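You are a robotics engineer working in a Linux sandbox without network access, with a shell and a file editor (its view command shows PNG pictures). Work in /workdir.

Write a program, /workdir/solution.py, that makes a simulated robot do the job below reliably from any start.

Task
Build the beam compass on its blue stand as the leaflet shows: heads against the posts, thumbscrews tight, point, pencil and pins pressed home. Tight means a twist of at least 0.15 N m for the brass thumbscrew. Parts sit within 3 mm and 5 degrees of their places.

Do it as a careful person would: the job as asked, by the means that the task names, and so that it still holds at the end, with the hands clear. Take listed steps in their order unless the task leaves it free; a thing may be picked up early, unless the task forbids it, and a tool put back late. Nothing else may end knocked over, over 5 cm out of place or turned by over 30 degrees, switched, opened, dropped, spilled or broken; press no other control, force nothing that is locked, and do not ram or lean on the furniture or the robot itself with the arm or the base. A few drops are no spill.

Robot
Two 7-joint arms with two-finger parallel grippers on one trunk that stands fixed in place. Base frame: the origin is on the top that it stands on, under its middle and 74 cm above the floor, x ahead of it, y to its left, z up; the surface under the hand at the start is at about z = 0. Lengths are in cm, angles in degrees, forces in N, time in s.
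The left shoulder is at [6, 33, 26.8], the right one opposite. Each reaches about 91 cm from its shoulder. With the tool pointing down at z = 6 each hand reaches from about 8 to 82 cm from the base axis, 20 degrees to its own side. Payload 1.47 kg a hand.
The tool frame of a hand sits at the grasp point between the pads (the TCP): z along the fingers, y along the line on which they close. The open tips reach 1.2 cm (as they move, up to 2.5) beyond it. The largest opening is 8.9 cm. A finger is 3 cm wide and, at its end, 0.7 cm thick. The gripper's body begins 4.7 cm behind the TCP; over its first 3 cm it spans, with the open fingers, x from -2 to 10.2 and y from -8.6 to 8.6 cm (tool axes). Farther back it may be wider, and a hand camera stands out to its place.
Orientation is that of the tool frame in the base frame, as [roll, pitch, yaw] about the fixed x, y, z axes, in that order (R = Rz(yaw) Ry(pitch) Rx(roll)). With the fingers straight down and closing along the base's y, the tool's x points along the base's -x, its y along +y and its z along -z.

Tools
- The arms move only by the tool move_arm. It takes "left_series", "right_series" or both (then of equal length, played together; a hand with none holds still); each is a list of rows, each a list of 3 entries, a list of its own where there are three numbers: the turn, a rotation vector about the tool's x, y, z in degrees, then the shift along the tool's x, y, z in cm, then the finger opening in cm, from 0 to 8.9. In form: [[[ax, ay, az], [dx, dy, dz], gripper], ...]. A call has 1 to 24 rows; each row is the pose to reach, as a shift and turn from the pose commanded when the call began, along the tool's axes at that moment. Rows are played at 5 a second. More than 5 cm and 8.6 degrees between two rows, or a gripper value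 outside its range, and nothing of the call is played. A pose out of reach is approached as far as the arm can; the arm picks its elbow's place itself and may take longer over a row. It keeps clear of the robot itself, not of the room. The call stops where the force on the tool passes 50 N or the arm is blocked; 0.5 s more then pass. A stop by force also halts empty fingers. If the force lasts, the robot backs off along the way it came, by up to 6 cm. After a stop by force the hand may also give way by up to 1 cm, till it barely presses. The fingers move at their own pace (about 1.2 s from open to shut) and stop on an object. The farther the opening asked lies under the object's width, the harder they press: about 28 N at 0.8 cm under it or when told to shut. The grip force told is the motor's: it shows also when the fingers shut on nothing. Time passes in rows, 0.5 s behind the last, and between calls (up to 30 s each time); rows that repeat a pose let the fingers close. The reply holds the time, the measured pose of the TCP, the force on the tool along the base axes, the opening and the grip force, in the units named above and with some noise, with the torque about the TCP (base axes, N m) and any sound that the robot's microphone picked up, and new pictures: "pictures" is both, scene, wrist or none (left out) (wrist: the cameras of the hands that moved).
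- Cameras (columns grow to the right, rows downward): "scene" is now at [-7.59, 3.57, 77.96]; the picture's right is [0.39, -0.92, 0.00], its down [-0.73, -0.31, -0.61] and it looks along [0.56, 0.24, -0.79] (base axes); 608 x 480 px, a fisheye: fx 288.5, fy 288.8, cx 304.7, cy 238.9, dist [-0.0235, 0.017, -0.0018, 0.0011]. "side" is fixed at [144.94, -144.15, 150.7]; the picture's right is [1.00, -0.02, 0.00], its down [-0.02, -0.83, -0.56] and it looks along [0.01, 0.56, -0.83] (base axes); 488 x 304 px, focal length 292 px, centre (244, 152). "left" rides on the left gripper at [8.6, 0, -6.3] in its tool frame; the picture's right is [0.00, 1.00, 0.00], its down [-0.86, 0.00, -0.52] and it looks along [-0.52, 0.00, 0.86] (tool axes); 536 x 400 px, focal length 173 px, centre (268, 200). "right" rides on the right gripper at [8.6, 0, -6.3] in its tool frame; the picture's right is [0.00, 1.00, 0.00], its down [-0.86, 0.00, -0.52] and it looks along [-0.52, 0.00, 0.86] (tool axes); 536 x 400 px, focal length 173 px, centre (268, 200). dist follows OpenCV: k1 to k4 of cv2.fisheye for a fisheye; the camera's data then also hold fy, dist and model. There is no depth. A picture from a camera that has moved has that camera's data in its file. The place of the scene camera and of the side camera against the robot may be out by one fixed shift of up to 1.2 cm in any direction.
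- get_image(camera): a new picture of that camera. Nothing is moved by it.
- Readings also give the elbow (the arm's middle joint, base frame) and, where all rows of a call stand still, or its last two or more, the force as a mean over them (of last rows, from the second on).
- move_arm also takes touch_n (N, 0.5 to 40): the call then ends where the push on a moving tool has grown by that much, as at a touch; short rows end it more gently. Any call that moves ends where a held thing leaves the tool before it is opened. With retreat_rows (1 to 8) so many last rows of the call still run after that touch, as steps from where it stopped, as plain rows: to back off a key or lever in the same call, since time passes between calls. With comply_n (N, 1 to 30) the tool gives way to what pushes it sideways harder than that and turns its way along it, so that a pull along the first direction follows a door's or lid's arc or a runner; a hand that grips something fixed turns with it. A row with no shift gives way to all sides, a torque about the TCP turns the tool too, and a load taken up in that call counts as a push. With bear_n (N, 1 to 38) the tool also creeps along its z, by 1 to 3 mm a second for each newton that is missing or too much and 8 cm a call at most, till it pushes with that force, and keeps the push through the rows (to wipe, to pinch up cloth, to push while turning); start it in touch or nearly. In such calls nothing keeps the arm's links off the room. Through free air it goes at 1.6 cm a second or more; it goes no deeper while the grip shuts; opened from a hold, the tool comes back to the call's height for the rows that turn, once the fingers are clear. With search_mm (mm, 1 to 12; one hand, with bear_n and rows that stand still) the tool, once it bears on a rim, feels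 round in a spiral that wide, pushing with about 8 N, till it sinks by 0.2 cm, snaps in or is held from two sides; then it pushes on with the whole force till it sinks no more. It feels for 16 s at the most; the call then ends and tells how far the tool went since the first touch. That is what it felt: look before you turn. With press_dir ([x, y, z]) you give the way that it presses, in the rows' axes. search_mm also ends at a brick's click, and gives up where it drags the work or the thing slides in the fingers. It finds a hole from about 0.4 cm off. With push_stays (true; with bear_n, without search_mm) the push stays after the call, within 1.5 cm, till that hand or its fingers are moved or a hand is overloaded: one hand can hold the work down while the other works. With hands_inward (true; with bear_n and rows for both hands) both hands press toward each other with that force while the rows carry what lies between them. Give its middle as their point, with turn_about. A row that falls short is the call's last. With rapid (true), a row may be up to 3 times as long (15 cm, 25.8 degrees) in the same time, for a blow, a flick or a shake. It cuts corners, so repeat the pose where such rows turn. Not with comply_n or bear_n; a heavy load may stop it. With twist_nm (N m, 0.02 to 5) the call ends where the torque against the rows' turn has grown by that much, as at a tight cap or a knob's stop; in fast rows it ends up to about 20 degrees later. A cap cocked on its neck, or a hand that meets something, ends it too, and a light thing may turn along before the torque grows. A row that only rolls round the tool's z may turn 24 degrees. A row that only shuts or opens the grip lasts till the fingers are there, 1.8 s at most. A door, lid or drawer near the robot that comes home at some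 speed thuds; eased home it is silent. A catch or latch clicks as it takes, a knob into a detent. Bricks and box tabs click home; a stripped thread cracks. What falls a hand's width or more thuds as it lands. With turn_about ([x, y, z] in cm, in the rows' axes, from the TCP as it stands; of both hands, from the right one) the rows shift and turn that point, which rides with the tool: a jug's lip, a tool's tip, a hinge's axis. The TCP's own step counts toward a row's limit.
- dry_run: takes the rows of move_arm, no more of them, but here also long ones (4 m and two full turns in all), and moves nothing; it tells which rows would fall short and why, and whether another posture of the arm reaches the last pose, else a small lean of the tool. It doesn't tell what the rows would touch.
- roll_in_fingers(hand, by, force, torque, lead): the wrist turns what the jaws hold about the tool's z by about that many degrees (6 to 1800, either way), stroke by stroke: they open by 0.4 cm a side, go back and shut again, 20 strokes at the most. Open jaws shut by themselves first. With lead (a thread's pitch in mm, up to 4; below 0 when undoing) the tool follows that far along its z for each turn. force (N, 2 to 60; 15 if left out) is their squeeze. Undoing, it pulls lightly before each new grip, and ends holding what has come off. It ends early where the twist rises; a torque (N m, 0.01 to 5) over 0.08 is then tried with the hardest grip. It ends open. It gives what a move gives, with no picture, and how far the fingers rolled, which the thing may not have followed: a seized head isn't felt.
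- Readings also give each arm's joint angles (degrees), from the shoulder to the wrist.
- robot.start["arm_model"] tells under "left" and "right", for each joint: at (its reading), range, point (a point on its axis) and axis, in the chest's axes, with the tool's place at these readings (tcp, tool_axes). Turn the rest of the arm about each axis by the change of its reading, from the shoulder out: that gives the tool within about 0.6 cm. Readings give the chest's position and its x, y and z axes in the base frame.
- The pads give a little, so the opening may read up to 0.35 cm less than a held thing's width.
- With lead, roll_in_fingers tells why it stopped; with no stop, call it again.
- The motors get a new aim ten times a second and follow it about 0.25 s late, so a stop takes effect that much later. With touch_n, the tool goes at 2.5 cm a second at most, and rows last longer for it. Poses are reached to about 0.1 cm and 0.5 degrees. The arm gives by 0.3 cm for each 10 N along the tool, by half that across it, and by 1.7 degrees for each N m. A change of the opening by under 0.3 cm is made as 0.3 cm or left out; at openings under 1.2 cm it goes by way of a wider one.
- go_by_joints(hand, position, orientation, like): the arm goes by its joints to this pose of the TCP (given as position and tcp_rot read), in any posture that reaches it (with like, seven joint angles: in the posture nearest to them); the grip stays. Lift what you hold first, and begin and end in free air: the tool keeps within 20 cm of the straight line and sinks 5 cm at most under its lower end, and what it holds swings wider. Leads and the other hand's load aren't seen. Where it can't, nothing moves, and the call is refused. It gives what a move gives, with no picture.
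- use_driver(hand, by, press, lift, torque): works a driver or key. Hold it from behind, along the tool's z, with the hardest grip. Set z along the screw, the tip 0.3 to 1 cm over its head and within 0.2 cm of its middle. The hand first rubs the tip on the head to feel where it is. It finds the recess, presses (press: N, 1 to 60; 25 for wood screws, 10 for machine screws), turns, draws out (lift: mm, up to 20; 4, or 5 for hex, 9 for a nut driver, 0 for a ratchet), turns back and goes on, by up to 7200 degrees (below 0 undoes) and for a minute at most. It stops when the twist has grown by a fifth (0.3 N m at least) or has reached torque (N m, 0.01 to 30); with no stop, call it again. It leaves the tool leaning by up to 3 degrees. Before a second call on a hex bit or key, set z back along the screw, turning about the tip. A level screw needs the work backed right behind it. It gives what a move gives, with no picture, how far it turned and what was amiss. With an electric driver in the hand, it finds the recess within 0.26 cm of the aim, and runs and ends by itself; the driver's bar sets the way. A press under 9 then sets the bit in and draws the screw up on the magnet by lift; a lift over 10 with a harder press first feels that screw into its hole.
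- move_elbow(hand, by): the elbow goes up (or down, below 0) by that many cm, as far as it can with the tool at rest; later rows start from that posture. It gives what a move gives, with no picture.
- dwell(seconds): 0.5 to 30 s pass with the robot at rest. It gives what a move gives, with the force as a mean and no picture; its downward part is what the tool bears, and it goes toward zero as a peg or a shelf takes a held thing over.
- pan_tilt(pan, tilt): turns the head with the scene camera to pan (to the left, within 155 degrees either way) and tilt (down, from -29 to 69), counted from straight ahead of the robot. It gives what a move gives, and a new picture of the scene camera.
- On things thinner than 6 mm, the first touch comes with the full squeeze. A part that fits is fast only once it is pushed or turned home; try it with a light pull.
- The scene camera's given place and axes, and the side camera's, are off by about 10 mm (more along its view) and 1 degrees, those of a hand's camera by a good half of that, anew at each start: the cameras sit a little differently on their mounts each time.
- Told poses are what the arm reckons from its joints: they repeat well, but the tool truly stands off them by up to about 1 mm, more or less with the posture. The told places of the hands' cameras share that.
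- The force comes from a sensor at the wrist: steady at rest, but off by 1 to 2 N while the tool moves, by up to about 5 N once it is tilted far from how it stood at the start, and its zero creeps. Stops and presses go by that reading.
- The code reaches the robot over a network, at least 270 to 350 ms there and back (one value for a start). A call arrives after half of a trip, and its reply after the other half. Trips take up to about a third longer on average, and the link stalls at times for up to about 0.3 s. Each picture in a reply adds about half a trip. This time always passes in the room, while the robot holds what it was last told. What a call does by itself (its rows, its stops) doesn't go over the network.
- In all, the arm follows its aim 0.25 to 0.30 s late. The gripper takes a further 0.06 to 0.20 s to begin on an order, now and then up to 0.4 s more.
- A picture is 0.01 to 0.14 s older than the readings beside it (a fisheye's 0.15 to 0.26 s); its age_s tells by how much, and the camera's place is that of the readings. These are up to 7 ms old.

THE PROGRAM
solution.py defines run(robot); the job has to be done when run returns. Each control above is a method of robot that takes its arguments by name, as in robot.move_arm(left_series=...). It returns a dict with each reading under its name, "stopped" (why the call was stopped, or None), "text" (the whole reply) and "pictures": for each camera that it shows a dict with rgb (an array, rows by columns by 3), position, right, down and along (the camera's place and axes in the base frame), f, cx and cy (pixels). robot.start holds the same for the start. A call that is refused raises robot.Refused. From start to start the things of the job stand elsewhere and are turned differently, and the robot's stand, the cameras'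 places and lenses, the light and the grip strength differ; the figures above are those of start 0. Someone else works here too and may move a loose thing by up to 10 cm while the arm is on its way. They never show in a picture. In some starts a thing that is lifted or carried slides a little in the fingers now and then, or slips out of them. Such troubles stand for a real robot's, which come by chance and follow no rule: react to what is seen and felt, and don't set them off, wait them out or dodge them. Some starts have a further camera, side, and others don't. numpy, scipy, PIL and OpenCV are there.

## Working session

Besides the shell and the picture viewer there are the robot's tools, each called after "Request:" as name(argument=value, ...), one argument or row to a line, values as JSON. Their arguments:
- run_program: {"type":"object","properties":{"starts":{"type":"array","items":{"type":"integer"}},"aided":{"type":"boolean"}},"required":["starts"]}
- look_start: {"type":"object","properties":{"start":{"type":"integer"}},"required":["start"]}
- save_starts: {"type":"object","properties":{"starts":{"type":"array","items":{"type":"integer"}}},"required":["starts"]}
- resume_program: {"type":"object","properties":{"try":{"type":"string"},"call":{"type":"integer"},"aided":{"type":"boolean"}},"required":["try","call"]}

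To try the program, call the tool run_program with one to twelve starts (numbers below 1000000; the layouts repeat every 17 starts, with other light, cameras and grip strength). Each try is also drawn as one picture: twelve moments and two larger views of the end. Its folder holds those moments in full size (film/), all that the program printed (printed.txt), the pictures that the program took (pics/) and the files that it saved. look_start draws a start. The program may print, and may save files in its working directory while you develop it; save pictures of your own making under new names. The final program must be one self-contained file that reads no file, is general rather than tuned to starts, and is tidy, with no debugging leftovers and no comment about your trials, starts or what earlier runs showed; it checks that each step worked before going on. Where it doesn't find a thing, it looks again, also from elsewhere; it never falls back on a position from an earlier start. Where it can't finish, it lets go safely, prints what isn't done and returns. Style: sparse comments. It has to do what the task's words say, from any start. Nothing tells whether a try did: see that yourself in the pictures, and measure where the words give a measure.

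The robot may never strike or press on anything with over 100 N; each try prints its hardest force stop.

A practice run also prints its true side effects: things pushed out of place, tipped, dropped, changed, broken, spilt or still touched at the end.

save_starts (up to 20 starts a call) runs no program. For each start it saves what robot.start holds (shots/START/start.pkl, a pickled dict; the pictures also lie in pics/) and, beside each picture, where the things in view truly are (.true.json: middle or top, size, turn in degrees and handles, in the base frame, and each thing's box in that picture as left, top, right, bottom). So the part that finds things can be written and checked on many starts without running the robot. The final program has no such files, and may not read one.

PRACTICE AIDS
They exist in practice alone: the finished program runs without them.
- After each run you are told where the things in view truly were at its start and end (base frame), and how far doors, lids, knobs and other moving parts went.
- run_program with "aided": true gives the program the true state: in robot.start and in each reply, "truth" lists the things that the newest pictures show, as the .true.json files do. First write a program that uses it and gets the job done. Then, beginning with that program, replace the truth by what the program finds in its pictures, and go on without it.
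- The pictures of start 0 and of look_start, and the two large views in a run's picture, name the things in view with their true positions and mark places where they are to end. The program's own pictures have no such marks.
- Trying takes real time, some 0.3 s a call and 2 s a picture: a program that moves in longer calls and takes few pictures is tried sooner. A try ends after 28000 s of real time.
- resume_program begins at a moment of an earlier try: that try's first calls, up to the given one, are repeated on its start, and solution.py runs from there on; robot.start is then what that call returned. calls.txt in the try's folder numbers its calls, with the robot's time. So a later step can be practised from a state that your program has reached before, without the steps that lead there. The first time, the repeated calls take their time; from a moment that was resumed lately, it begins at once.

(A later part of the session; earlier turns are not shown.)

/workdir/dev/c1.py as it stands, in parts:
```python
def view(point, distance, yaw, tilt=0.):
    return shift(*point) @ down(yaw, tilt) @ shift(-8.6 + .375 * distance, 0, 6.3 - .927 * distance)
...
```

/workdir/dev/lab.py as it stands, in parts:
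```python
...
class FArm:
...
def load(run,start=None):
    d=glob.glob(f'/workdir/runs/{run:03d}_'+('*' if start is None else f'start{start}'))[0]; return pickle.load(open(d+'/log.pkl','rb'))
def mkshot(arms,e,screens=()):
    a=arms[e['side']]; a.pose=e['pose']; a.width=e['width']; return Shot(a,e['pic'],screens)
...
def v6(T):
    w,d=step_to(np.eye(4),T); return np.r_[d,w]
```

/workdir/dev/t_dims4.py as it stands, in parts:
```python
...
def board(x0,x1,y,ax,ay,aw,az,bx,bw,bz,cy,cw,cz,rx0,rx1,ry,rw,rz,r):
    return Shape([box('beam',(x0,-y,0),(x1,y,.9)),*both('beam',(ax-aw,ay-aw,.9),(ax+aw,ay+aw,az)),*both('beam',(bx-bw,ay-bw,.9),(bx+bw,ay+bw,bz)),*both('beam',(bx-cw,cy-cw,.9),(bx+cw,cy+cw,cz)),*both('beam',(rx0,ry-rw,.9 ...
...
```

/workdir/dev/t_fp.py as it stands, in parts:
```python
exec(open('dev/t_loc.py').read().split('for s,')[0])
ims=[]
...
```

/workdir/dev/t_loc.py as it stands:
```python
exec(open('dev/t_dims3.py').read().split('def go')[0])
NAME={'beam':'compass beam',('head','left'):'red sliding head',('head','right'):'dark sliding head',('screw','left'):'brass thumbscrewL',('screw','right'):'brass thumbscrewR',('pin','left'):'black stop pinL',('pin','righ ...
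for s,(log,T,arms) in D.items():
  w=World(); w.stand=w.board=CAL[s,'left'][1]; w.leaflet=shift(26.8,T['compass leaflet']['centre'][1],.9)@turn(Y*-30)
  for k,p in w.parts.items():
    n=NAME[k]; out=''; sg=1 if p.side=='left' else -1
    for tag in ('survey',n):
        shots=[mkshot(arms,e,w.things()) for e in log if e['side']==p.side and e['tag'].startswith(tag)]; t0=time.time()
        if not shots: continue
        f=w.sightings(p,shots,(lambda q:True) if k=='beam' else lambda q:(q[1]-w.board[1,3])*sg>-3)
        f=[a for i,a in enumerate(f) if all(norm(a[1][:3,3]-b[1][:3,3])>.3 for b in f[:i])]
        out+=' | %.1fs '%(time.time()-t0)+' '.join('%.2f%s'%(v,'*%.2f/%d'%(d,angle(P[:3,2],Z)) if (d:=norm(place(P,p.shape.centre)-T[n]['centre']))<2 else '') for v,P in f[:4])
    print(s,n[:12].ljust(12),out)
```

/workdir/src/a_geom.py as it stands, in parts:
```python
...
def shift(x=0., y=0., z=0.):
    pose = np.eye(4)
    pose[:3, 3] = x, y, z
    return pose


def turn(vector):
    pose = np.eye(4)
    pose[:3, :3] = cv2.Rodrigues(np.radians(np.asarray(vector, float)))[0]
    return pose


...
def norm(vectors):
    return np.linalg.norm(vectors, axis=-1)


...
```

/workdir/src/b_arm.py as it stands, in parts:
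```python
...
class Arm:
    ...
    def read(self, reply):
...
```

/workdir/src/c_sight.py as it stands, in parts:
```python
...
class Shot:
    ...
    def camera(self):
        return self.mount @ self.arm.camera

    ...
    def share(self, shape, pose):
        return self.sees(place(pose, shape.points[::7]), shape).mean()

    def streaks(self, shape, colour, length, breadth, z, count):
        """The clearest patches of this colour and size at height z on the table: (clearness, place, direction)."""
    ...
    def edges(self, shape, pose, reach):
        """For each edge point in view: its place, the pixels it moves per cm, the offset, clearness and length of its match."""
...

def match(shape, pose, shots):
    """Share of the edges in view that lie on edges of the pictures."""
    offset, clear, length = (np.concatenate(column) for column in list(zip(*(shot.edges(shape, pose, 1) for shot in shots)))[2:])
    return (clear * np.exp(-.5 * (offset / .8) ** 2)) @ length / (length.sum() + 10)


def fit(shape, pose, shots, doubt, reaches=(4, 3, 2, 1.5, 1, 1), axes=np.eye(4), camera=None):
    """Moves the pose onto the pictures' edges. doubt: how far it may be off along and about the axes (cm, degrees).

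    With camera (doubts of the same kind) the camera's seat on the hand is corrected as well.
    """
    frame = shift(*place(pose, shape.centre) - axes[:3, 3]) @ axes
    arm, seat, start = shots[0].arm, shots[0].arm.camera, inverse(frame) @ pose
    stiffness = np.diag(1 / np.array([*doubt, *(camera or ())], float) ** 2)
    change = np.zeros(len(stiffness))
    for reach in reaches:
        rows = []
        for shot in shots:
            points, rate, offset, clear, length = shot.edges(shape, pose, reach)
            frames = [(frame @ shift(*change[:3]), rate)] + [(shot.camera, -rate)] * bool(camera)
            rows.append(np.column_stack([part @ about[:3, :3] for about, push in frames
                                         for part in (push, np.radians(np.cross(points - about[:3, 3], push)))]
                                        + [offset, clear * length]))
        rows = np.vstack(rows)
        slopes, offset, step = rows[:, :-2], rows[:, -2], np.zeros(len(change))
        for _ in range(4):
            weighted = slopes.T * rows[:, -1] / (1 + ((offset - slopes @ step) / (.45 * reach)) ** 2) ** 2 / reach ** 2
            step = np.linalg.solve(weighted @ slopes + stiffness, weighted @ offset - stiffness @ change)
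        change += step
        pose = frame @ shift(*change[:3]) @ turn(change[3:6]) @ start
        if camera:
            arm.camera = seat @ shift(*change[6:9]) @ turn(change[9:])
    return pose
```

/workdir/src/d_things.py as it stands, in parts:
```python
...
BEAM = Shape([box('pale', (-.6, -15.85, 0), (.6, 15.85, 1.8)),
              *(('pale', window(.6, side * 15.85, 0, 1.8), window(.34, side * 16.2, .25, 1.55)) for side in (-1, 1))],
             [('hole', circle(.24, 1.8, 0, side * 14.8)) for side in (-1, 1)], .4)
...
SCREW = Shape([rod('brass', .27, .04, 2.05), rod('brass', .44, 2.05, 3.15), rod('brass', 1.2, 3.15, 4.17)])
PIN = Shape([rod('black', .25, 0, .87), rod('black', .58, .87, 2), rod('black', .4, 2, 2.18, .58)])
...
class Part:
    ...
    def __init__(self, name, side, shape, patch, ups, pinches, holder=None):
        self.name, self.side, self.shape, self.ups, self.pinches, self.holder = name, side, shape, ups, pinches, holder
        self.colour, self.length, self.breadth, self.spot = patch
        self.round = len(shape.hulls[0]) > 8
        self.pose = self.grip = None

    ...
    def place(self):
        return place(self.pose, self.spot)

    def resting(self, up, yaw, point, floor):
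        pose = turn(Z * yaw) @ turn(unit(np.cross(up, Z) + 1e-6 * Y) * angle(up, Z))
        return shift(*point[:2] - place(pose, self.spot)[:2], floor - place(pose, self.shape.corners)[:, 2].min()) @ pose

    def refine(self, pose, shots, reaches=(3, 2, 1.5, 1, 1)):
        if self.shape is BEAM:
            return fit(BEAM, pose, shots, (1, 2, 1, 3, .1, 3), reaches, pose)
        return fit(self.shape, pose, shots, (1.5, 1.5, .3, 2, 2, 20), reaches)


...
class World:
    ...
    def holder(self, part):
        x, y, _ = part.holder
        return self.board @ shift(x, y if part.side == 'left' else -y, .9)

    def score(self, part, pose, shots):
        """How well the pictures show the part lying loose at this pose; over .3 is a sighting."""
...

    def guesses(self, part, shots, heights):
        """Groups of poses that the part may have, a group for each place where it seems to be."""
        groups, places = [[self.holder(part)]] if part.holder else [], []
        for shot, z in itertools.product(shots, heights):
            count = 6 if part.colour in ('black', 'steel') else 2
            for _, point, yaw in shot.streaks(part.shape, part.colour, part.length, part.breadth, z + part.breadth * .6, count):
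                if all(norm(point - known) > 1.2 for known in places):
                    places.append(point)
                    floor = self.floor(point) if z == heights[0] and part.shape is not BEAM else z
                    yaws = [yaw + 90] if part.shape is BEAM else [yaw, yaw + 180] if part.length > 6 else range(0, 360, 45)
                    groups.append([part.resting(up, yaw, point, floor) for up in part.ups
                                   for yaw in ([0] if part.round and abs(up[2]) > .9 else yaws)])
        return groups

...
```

```bash
cd /workdir; python3 - <<'E'
import re
s=open('src/c_sight.py').read()
old=s[s.index('def match('):s.index('def fit(')]
new='''def support(shape, pose, shots):
    """Length of the edges in view that lie on edges of the pictures, and of all in view."""
    offset, clear, length = np.hstack([shot.edges(shape, pose, 1)[2:] for shot in shots])
    return (clear * np.exp(-.5 * (offset / .8) ** 2)) @ length, length.sum()


def match(shape, pose, shots):
    matched, total = support(shape, pose, shots)
    return matched / (total + 10)


def likeliest(shape, poses, shots):
    return sorted(poses, key=lambda pose: np.dot(support(shape, pose, shots), (-1, .25)))


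'''
s=s.replace(old,new)
open('src/c_sight.py','w').write(s)

s=open('src/d_things.py').read()
old=s[s.index('    def guesses('):]
new='''    def guesses(self, part, shots, levels):
        """Groups of poses that the part may have, a group for each place where it seems to be."""
        groups, places = [[self.holder(part)]] if part.holder else [], []
        long, rise = part.shape is BEAM, min(1.8, part.breadth * .6) if part.shape is not BEAM else 1.8
        for shot, level in itertools.product(shots, levels):
            eye = shot.camera[:3, 3]
            for _, point, yaw in shot.streaks(part.shape, part.colour, part.length, part.breadth, level + rise,
                                              6 if part.colour in ('black', 'steel') else 2):
                if all(norm(point - known) > 1.2 for known in places):
                    places.append(point)
                    floors = level + np.array([0, .45, .9]) if long else [self.floor(point) if level < 1 else level]
                    yaws = [yaw + 90] if long else [yaw, yaw + 180] if part.length > 6 else range(0, 360, 45)
                    groups.append([part.resting(up, yaw, point + (eye - point) * (floor - level) / (eye - point)[2], floor)
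                                   for floor in floors for up in part.ups
                                   for yaw in ([0] if part.round and abs(up[2]) > .9 else yaws)])
        return groups

    def sightings(self, part, shots, levels=(.9,), known=()):
        """Poses at which the pictures show the part, with their scores, best first."""
        found = []
        for group in self.guesses(part, shots, levels) + [[pose] for pose in known]:
            point = place(group[0], part.spot)
            if part.twin and (point[1] - self.board[1, 3]) * part.sign < -8:
                continue
            views = sorted(shots, key=lambda shot: norm(shot.camera[:3, 3] - point) / (.1 + shot.share(part.shape, group[0])))[:2]
            rough = likeliest(part.shape, [part.refine(pose, views, (8, 5, 3, 2)) for pose in group], views)
            pose = likeliest(part.shape, [part.refine(pose, views) for pose in rough[:4]], views)[0]
            found.append((self.score(part, pose, views), pose))
        return sorted(found, key=lambda sighting: -sighting[0])


'''
s=s.replace(old,new)
s=s.replace("""        self.round = len(shape.hulls[0]) > 8
""","""        self.sign, self.round, self.twin = 1 if side == 'left' else -1, len(shape.hulls[0]) > 8, shape in (SCREW, PIN)
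""")
open('src/d_things.py','w').write(s)
s=open('dev/t_loc.py').read()
s=s.replace("w.sightings(p,shots,(lambda q:True) if k=='beam' else lambda q:(q[1]-w.board[1,3])*sg>-3)","w.sightings(p,shots)")
open('dev/t_loc.py','w').write(s)
E
python3 dev/t_loc.py
```

```text
0 compass beam  | 1.3s 0.50*0.15/0 0.32 0.24 0.19
0 dark sliding  | 2.0s 0.69*0.15/0 0.20 0.18 | 1.7s 0.71*0.13/0 0.17 0.16
0 brass thumbs  | 0.5s 0.58*0.17/73 0.18 0.15 0.13 | 0.4s 0.60*0.13/74 0.20 0.16 0.11
0 black stop p  | 1.0s 0.66*0.13/89 0.36 0.29 0.28 | 0.8s 0.69*0.15/90 0.40 0.36 0.28
0 red sliding   | 1.3s 0.67*0.06/0 0.46 | 0.8s 0.64*0.09/0
0 brass thumbs  | 0.5s 0.57*0.14/0 0.22 0.19 0.11 | 0.5s 0.55*0.14/1 0.25 0.05 0.00*1.49/74
0 black stop p  | 0.9s 0.62*0.10/90 0.42 0.32 0.30 | 0.9s 0.68*0.11/90 0.27 0.19 0.17
0 steel centre  | 0.6s 0.62*0.14/0 0.35 0.34 0.34 | 0.6s 0.50*0.30/0 0.38 0.32 0.32
0 blue pencil   | 0.3s 0.39*0.14/0 0.08 0.06 | 0.3s 0.51*0.24/1 0.08 0.00
7 compass beam  | 1.2s 0.51*0.09/2 0.26 0.21 0.10
7 dark sliding  | 1.6s 0.71 0.25 0.14 | 2.0s 0.33 0.15 0.15
7 brass thumbs  | 0.4s 0.62*0.12/74 0.21 0.12 | 0.4s 0.59*0.17/74 0.21 0.10 0.06
7 black stop p  | 1.1s 0.60*0.11/90 0.37 0.30 0.29 | 1.0s 0.71*0.09/89 0.36 0.19 0.18
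7 red sliding   | 1.1s 0.65*0.15/0 0.29 | 0.8s 0.69*0.12/0
7 brass thumbs  | 0.5s 0.59*0.11/73 0.23 0.12 | 0.4s 0.53*0.09/73 0.18 0.14 0.10
7 black stop p  | 0.7s 0.58*0.15/90 0.30 0.19 0.19 | 0.8s 0.66*0.11/90 0.29 0.27 0.25
7 steel centre  | 0.5s 0.57*0.34/0 0.41 0.40 0.07 | 0.6s 0.54*0.21/0 0.39 0.36 0.36
7 blue pencil   | 0.3s 0.43*0.13/0 0.09 0.08 0.00 | 0.2s 0.53*0.20/1 0.03
9 compass beam  | 1.3s 0.58*0.14/2 0.22 0.06 0.01
9 dark sliding  | 1.9s 0.66*0.22/0 0.18 0.17 | 1.9s 0.74*0.17/0 0.24 0.21 0.15
9 brass thumbs  | 0.4s 0.56*0.22/73 0.22 0.18 0.11 | 0.4s 0.59*0.25/74 0.22 0.13 0.09
9 black stop p  | 1.0s 0.60*0.15/89 0.36 0.34 0.24 | 0.8s 0.62*0.13/90 0.34 0.33 0.29
9 red sliding   | 1.1s 0.66*0.12/1 0.51 | 0.8s 0.71*0.17/0
9 brass thumbs  | 0.4s 0.66*0.09/73 0.16 0.11 | 0.5s 0.58*0.06/73 0.11 0.09 0.09
9 black stop p  | 1.0s 0.68*0.14/90 0.34 0.27 0.24 | 0.9s 0.64*0.15/89 0.34 0.31 0.28
9 steel centre  | 0.6s 0.41*0.25/0 0.38 0.34 0.32 | 0.5s 0.49*0.20/0 0.40 0.38 0.33
9 blue pencil   | 0.3s 0.41*0.25/1 0.15 0.10 0.08 | 0.2s 0.51*0.05/1 0.03
3 compass beam  | 1.3s 0.56*0.11/2 0.47*1.03/176 0.41 0.23
3 dark sliding  | 2.0s 0.65*0.11/0 0.21 0.20 | 1.6s 0.73*0.16/0 0.21 0.07
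3 brass thumbs  | 0.4s 0.64*0.10/73 0.24 0.21 0.12 | 0.4s 0.54*0.11/74 0.25 0.12 0.09
3 black stop p  | 0.9s 0.59*0.09/90 0.27 0.24 0.20 | 0.9s 0.67*0.09/90 0.31 0.30 0.26
3 red sliding   | 0.8s 0.64*0.12/0 | 0.7s 0.70*0.06/0
3 brass thumbs  | 0.4s 0.61*0.15/73 0.19 0.17 | 0.4s 0.60*0.11/72 0.25 0.14 0.08
3 black stop p  | 0.8s 0.63*0.13/89 0.31 0.29 0.27 | 0.8s 0.71*0.10/90 0.36 0.26 0.14
3 steel centre  | 0.6s 0.55*0.19/0 0.35 0.34 0.33 | 0.5s 0.49*0.21/0 0.30 0.29 0.21
3 blue pencil   | 0.3s 0.47*0.13/0 0.09 0.08 0.03 | 0.3s 0.53*0.20/1 0.09 0.01
```

```bash
cd /workdir; cat > dev/t_stand.py <<'E'
exec(open('dev/lab.py').read())
for s in (0,3,7,9,11,12):
    try: log=load(29,s)
    except Exception as e: print(s,'no log'); continue
    T=log.pop() if 'pic' not in log[-1] else {}
    arms={k:FArm(k) for k in ('left','right')}
    for side in arms:
        shots=[mkshot(arms,e) for e in log if e['side']==side and e['tag'].startswith('survey')]
        if not shots: continue
        t0=time.time(); c=[]
        for sh in shots[:1]:
            for v,p,yaw in sh.streaks(STAND,'blue',30,9,2.63,1):
                for flip in (90,-90):
                    g=shift(*p[:2])@turn(Z*(yaw+flip))@shift(-.5)
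                    P=fit(STAND,g,shots,(2,2,.5,.3,.3,3),(12,10,8,6,4,3,2))
                    c.append((match(STAND,P,shots),P)); print(s,side,round(v,2),p,yaw,v6(P),round(c[-1][0],2))
        S=max(c,key=lambda c:c[0])[1]
        L=[fit(LEAFLET,shift(26.8,y,.9)@turn(Y*-30),shots,(1,3,.1,.1,1,2),(12,8,5,3,2)) for y in (-6,-2,2,6)]
        L=likeliest(LEAFLET,L,shots)
        print('   leaflet',[ (round(match(LEAFLET,l,shots),2),l[:3,3].round(1).tolist()) for l in L[:2]],T.get('compass leaflet',{}).get('centre'),T.get('compass stand',{}).get('centre'),round(time.time()-t0,1))
E
python3 dev/t_stand.py
```

```text
0 left 0.47 [39.75  4.25  2.63] 90.0 [  39.63    4.31   -0.51    0.16   -0.22 -179.19] 0.26
0 left 0.47 [39.75  4.25  2.63] 90.0 [38.9   4.29  0.32 -0.1   0.02 -0.37] 0.38
   leaflet [(np.float64(0.49), [25.4, 2.1, 1.0]), (np.float64(0.33), [25.0, -7.8, 0.9])] [15.7, 2.4, 13.3] [39.5, 5.0, 4.6] 0.5
0 right 0.43 [39.25  4.    2.63] 90.0 [  39.3     4.71   -0.34   -0.02   -0.15 -179.67] 0.28
0 right 0.43 [39.25  4.    2.63] 90.0 [38.25  4.74 -0.58  0.05 -0.06  0.29] 0.43
   leaflet [(np.float64(0.49), [25.6, 2.2, 0.7]), (np.float64(0.4), [25.4, 0.6, 1.0])] [15.7, 2.4, 13.3] [39.5, 5.0, 4.6] 0.4
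3 left 0.45 [40.25 -0.75  2.63] 90.0 [  40.47   -1.07    0.01   -0.11    0.1  -179.88] 0.29
3 left 0.45 [40.25 -0.75  2.63] 90.0 [39.48 -0.7   0.18 -0.11 -0.18  0.07] 0.42
   leaflet [(np.float64(0.5), [26.9, -0.6, 1.0]), (np.float64(0.33), [26.8, -4.7, 0.9])] [16.4, -1.1, 13.3] [39.5, 0.0, 4.6] 0.4
3 right 0.43 [40.25 -1.5   2.63] 90.0 [  40.     -0.55   -0.8     0.14   -0.21 -179.98] 0.25
3 right 0.43 [40.25 -1.5   2.63] 90.0 [38.97 -0.51 -1.18 -0.09 -0.05  0.4 ] 0.38
   leaflet [(np.float64(0.39), [26.7, -1.7, 0.9]), (np.float64(0.29), [26.7, 7.5, 0.9])] [16.4, -1.1, 13.3] [39.5, 0.0, 4.6] 0.4
7 left 0.46 [39.75  0.75  2.63] 90.0 [  39.81    0.38    0.3     0.01    0.04 -179.45] 0.24
7 left 0.46 [39.75  0.75  2.63] 90.0 [38.91  0.6   0.44 -0.05 -0.05 -0.39] 0.38
   leaflet [(np.float64(0.55), [25.6, 1.1, 0.7]), (np.float64(0.34), [25.4, -7.7, 0.9])] [16.2, 1.0, 13.3] [39.5, 0.0, 4.6] 0.5
7 right 0.45 [39.5   0.5   2.63] 90.0 [ 39.62   0.6    0.09   0.24   0.11 179.74] 0.32
7 right 0.45 [39.5   0.5   2.63] 90.0 [38.62  0.62  0.05 -0.08  0.2  -0.27] 0.44
   leaflet [(np.float64(0.55), [25.7, 1.5, 0.8]), (np.float64(0.31), [25.6, 4.3, 0.9])] [16.2, 1.0, 13.3] [39.5, 0.0, 4.6] 0.5
9 left 0.46 [40.25  5.25  2.63] 90.0 [  40.15    4.9    -0.43    0.1    -0.18 -179.76] 0.32
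9 left 0.46 [40.25  5.25  2.63] 90.0 [39.15  4.89 -0.47 -0.17 -0.01  0.12] 0.52
   leaflet [(np.float64(0.54), [26.0, 0.6, 0.7]), (np.float64(0.36), [26.1, -6.5, 0.9])] [15.7, 0.0, 13.3] [39.5, 5.0, 4.6] 0.5
9 right 0.43 [41.25  5.25  2.63] 90.0 [ 41.14   5.63  -0.26  -0.01  -0.03 179.06] 0.29
9 right 0.43 [41.25  5.25  2.63] 90.0 [40.13  5.61 -0.24 -0.09 -0.23 -0.94] 0.44
   leaflet [(np.float64(0.49), [27.0, -0.6, 1.0]), (np.float64(0.36), [26.5, 1.0, 0.8])] [15.7, 0.0, 13.3] [39.5, 5.0, 4.6] 0.4
11 no log
12 no log
```

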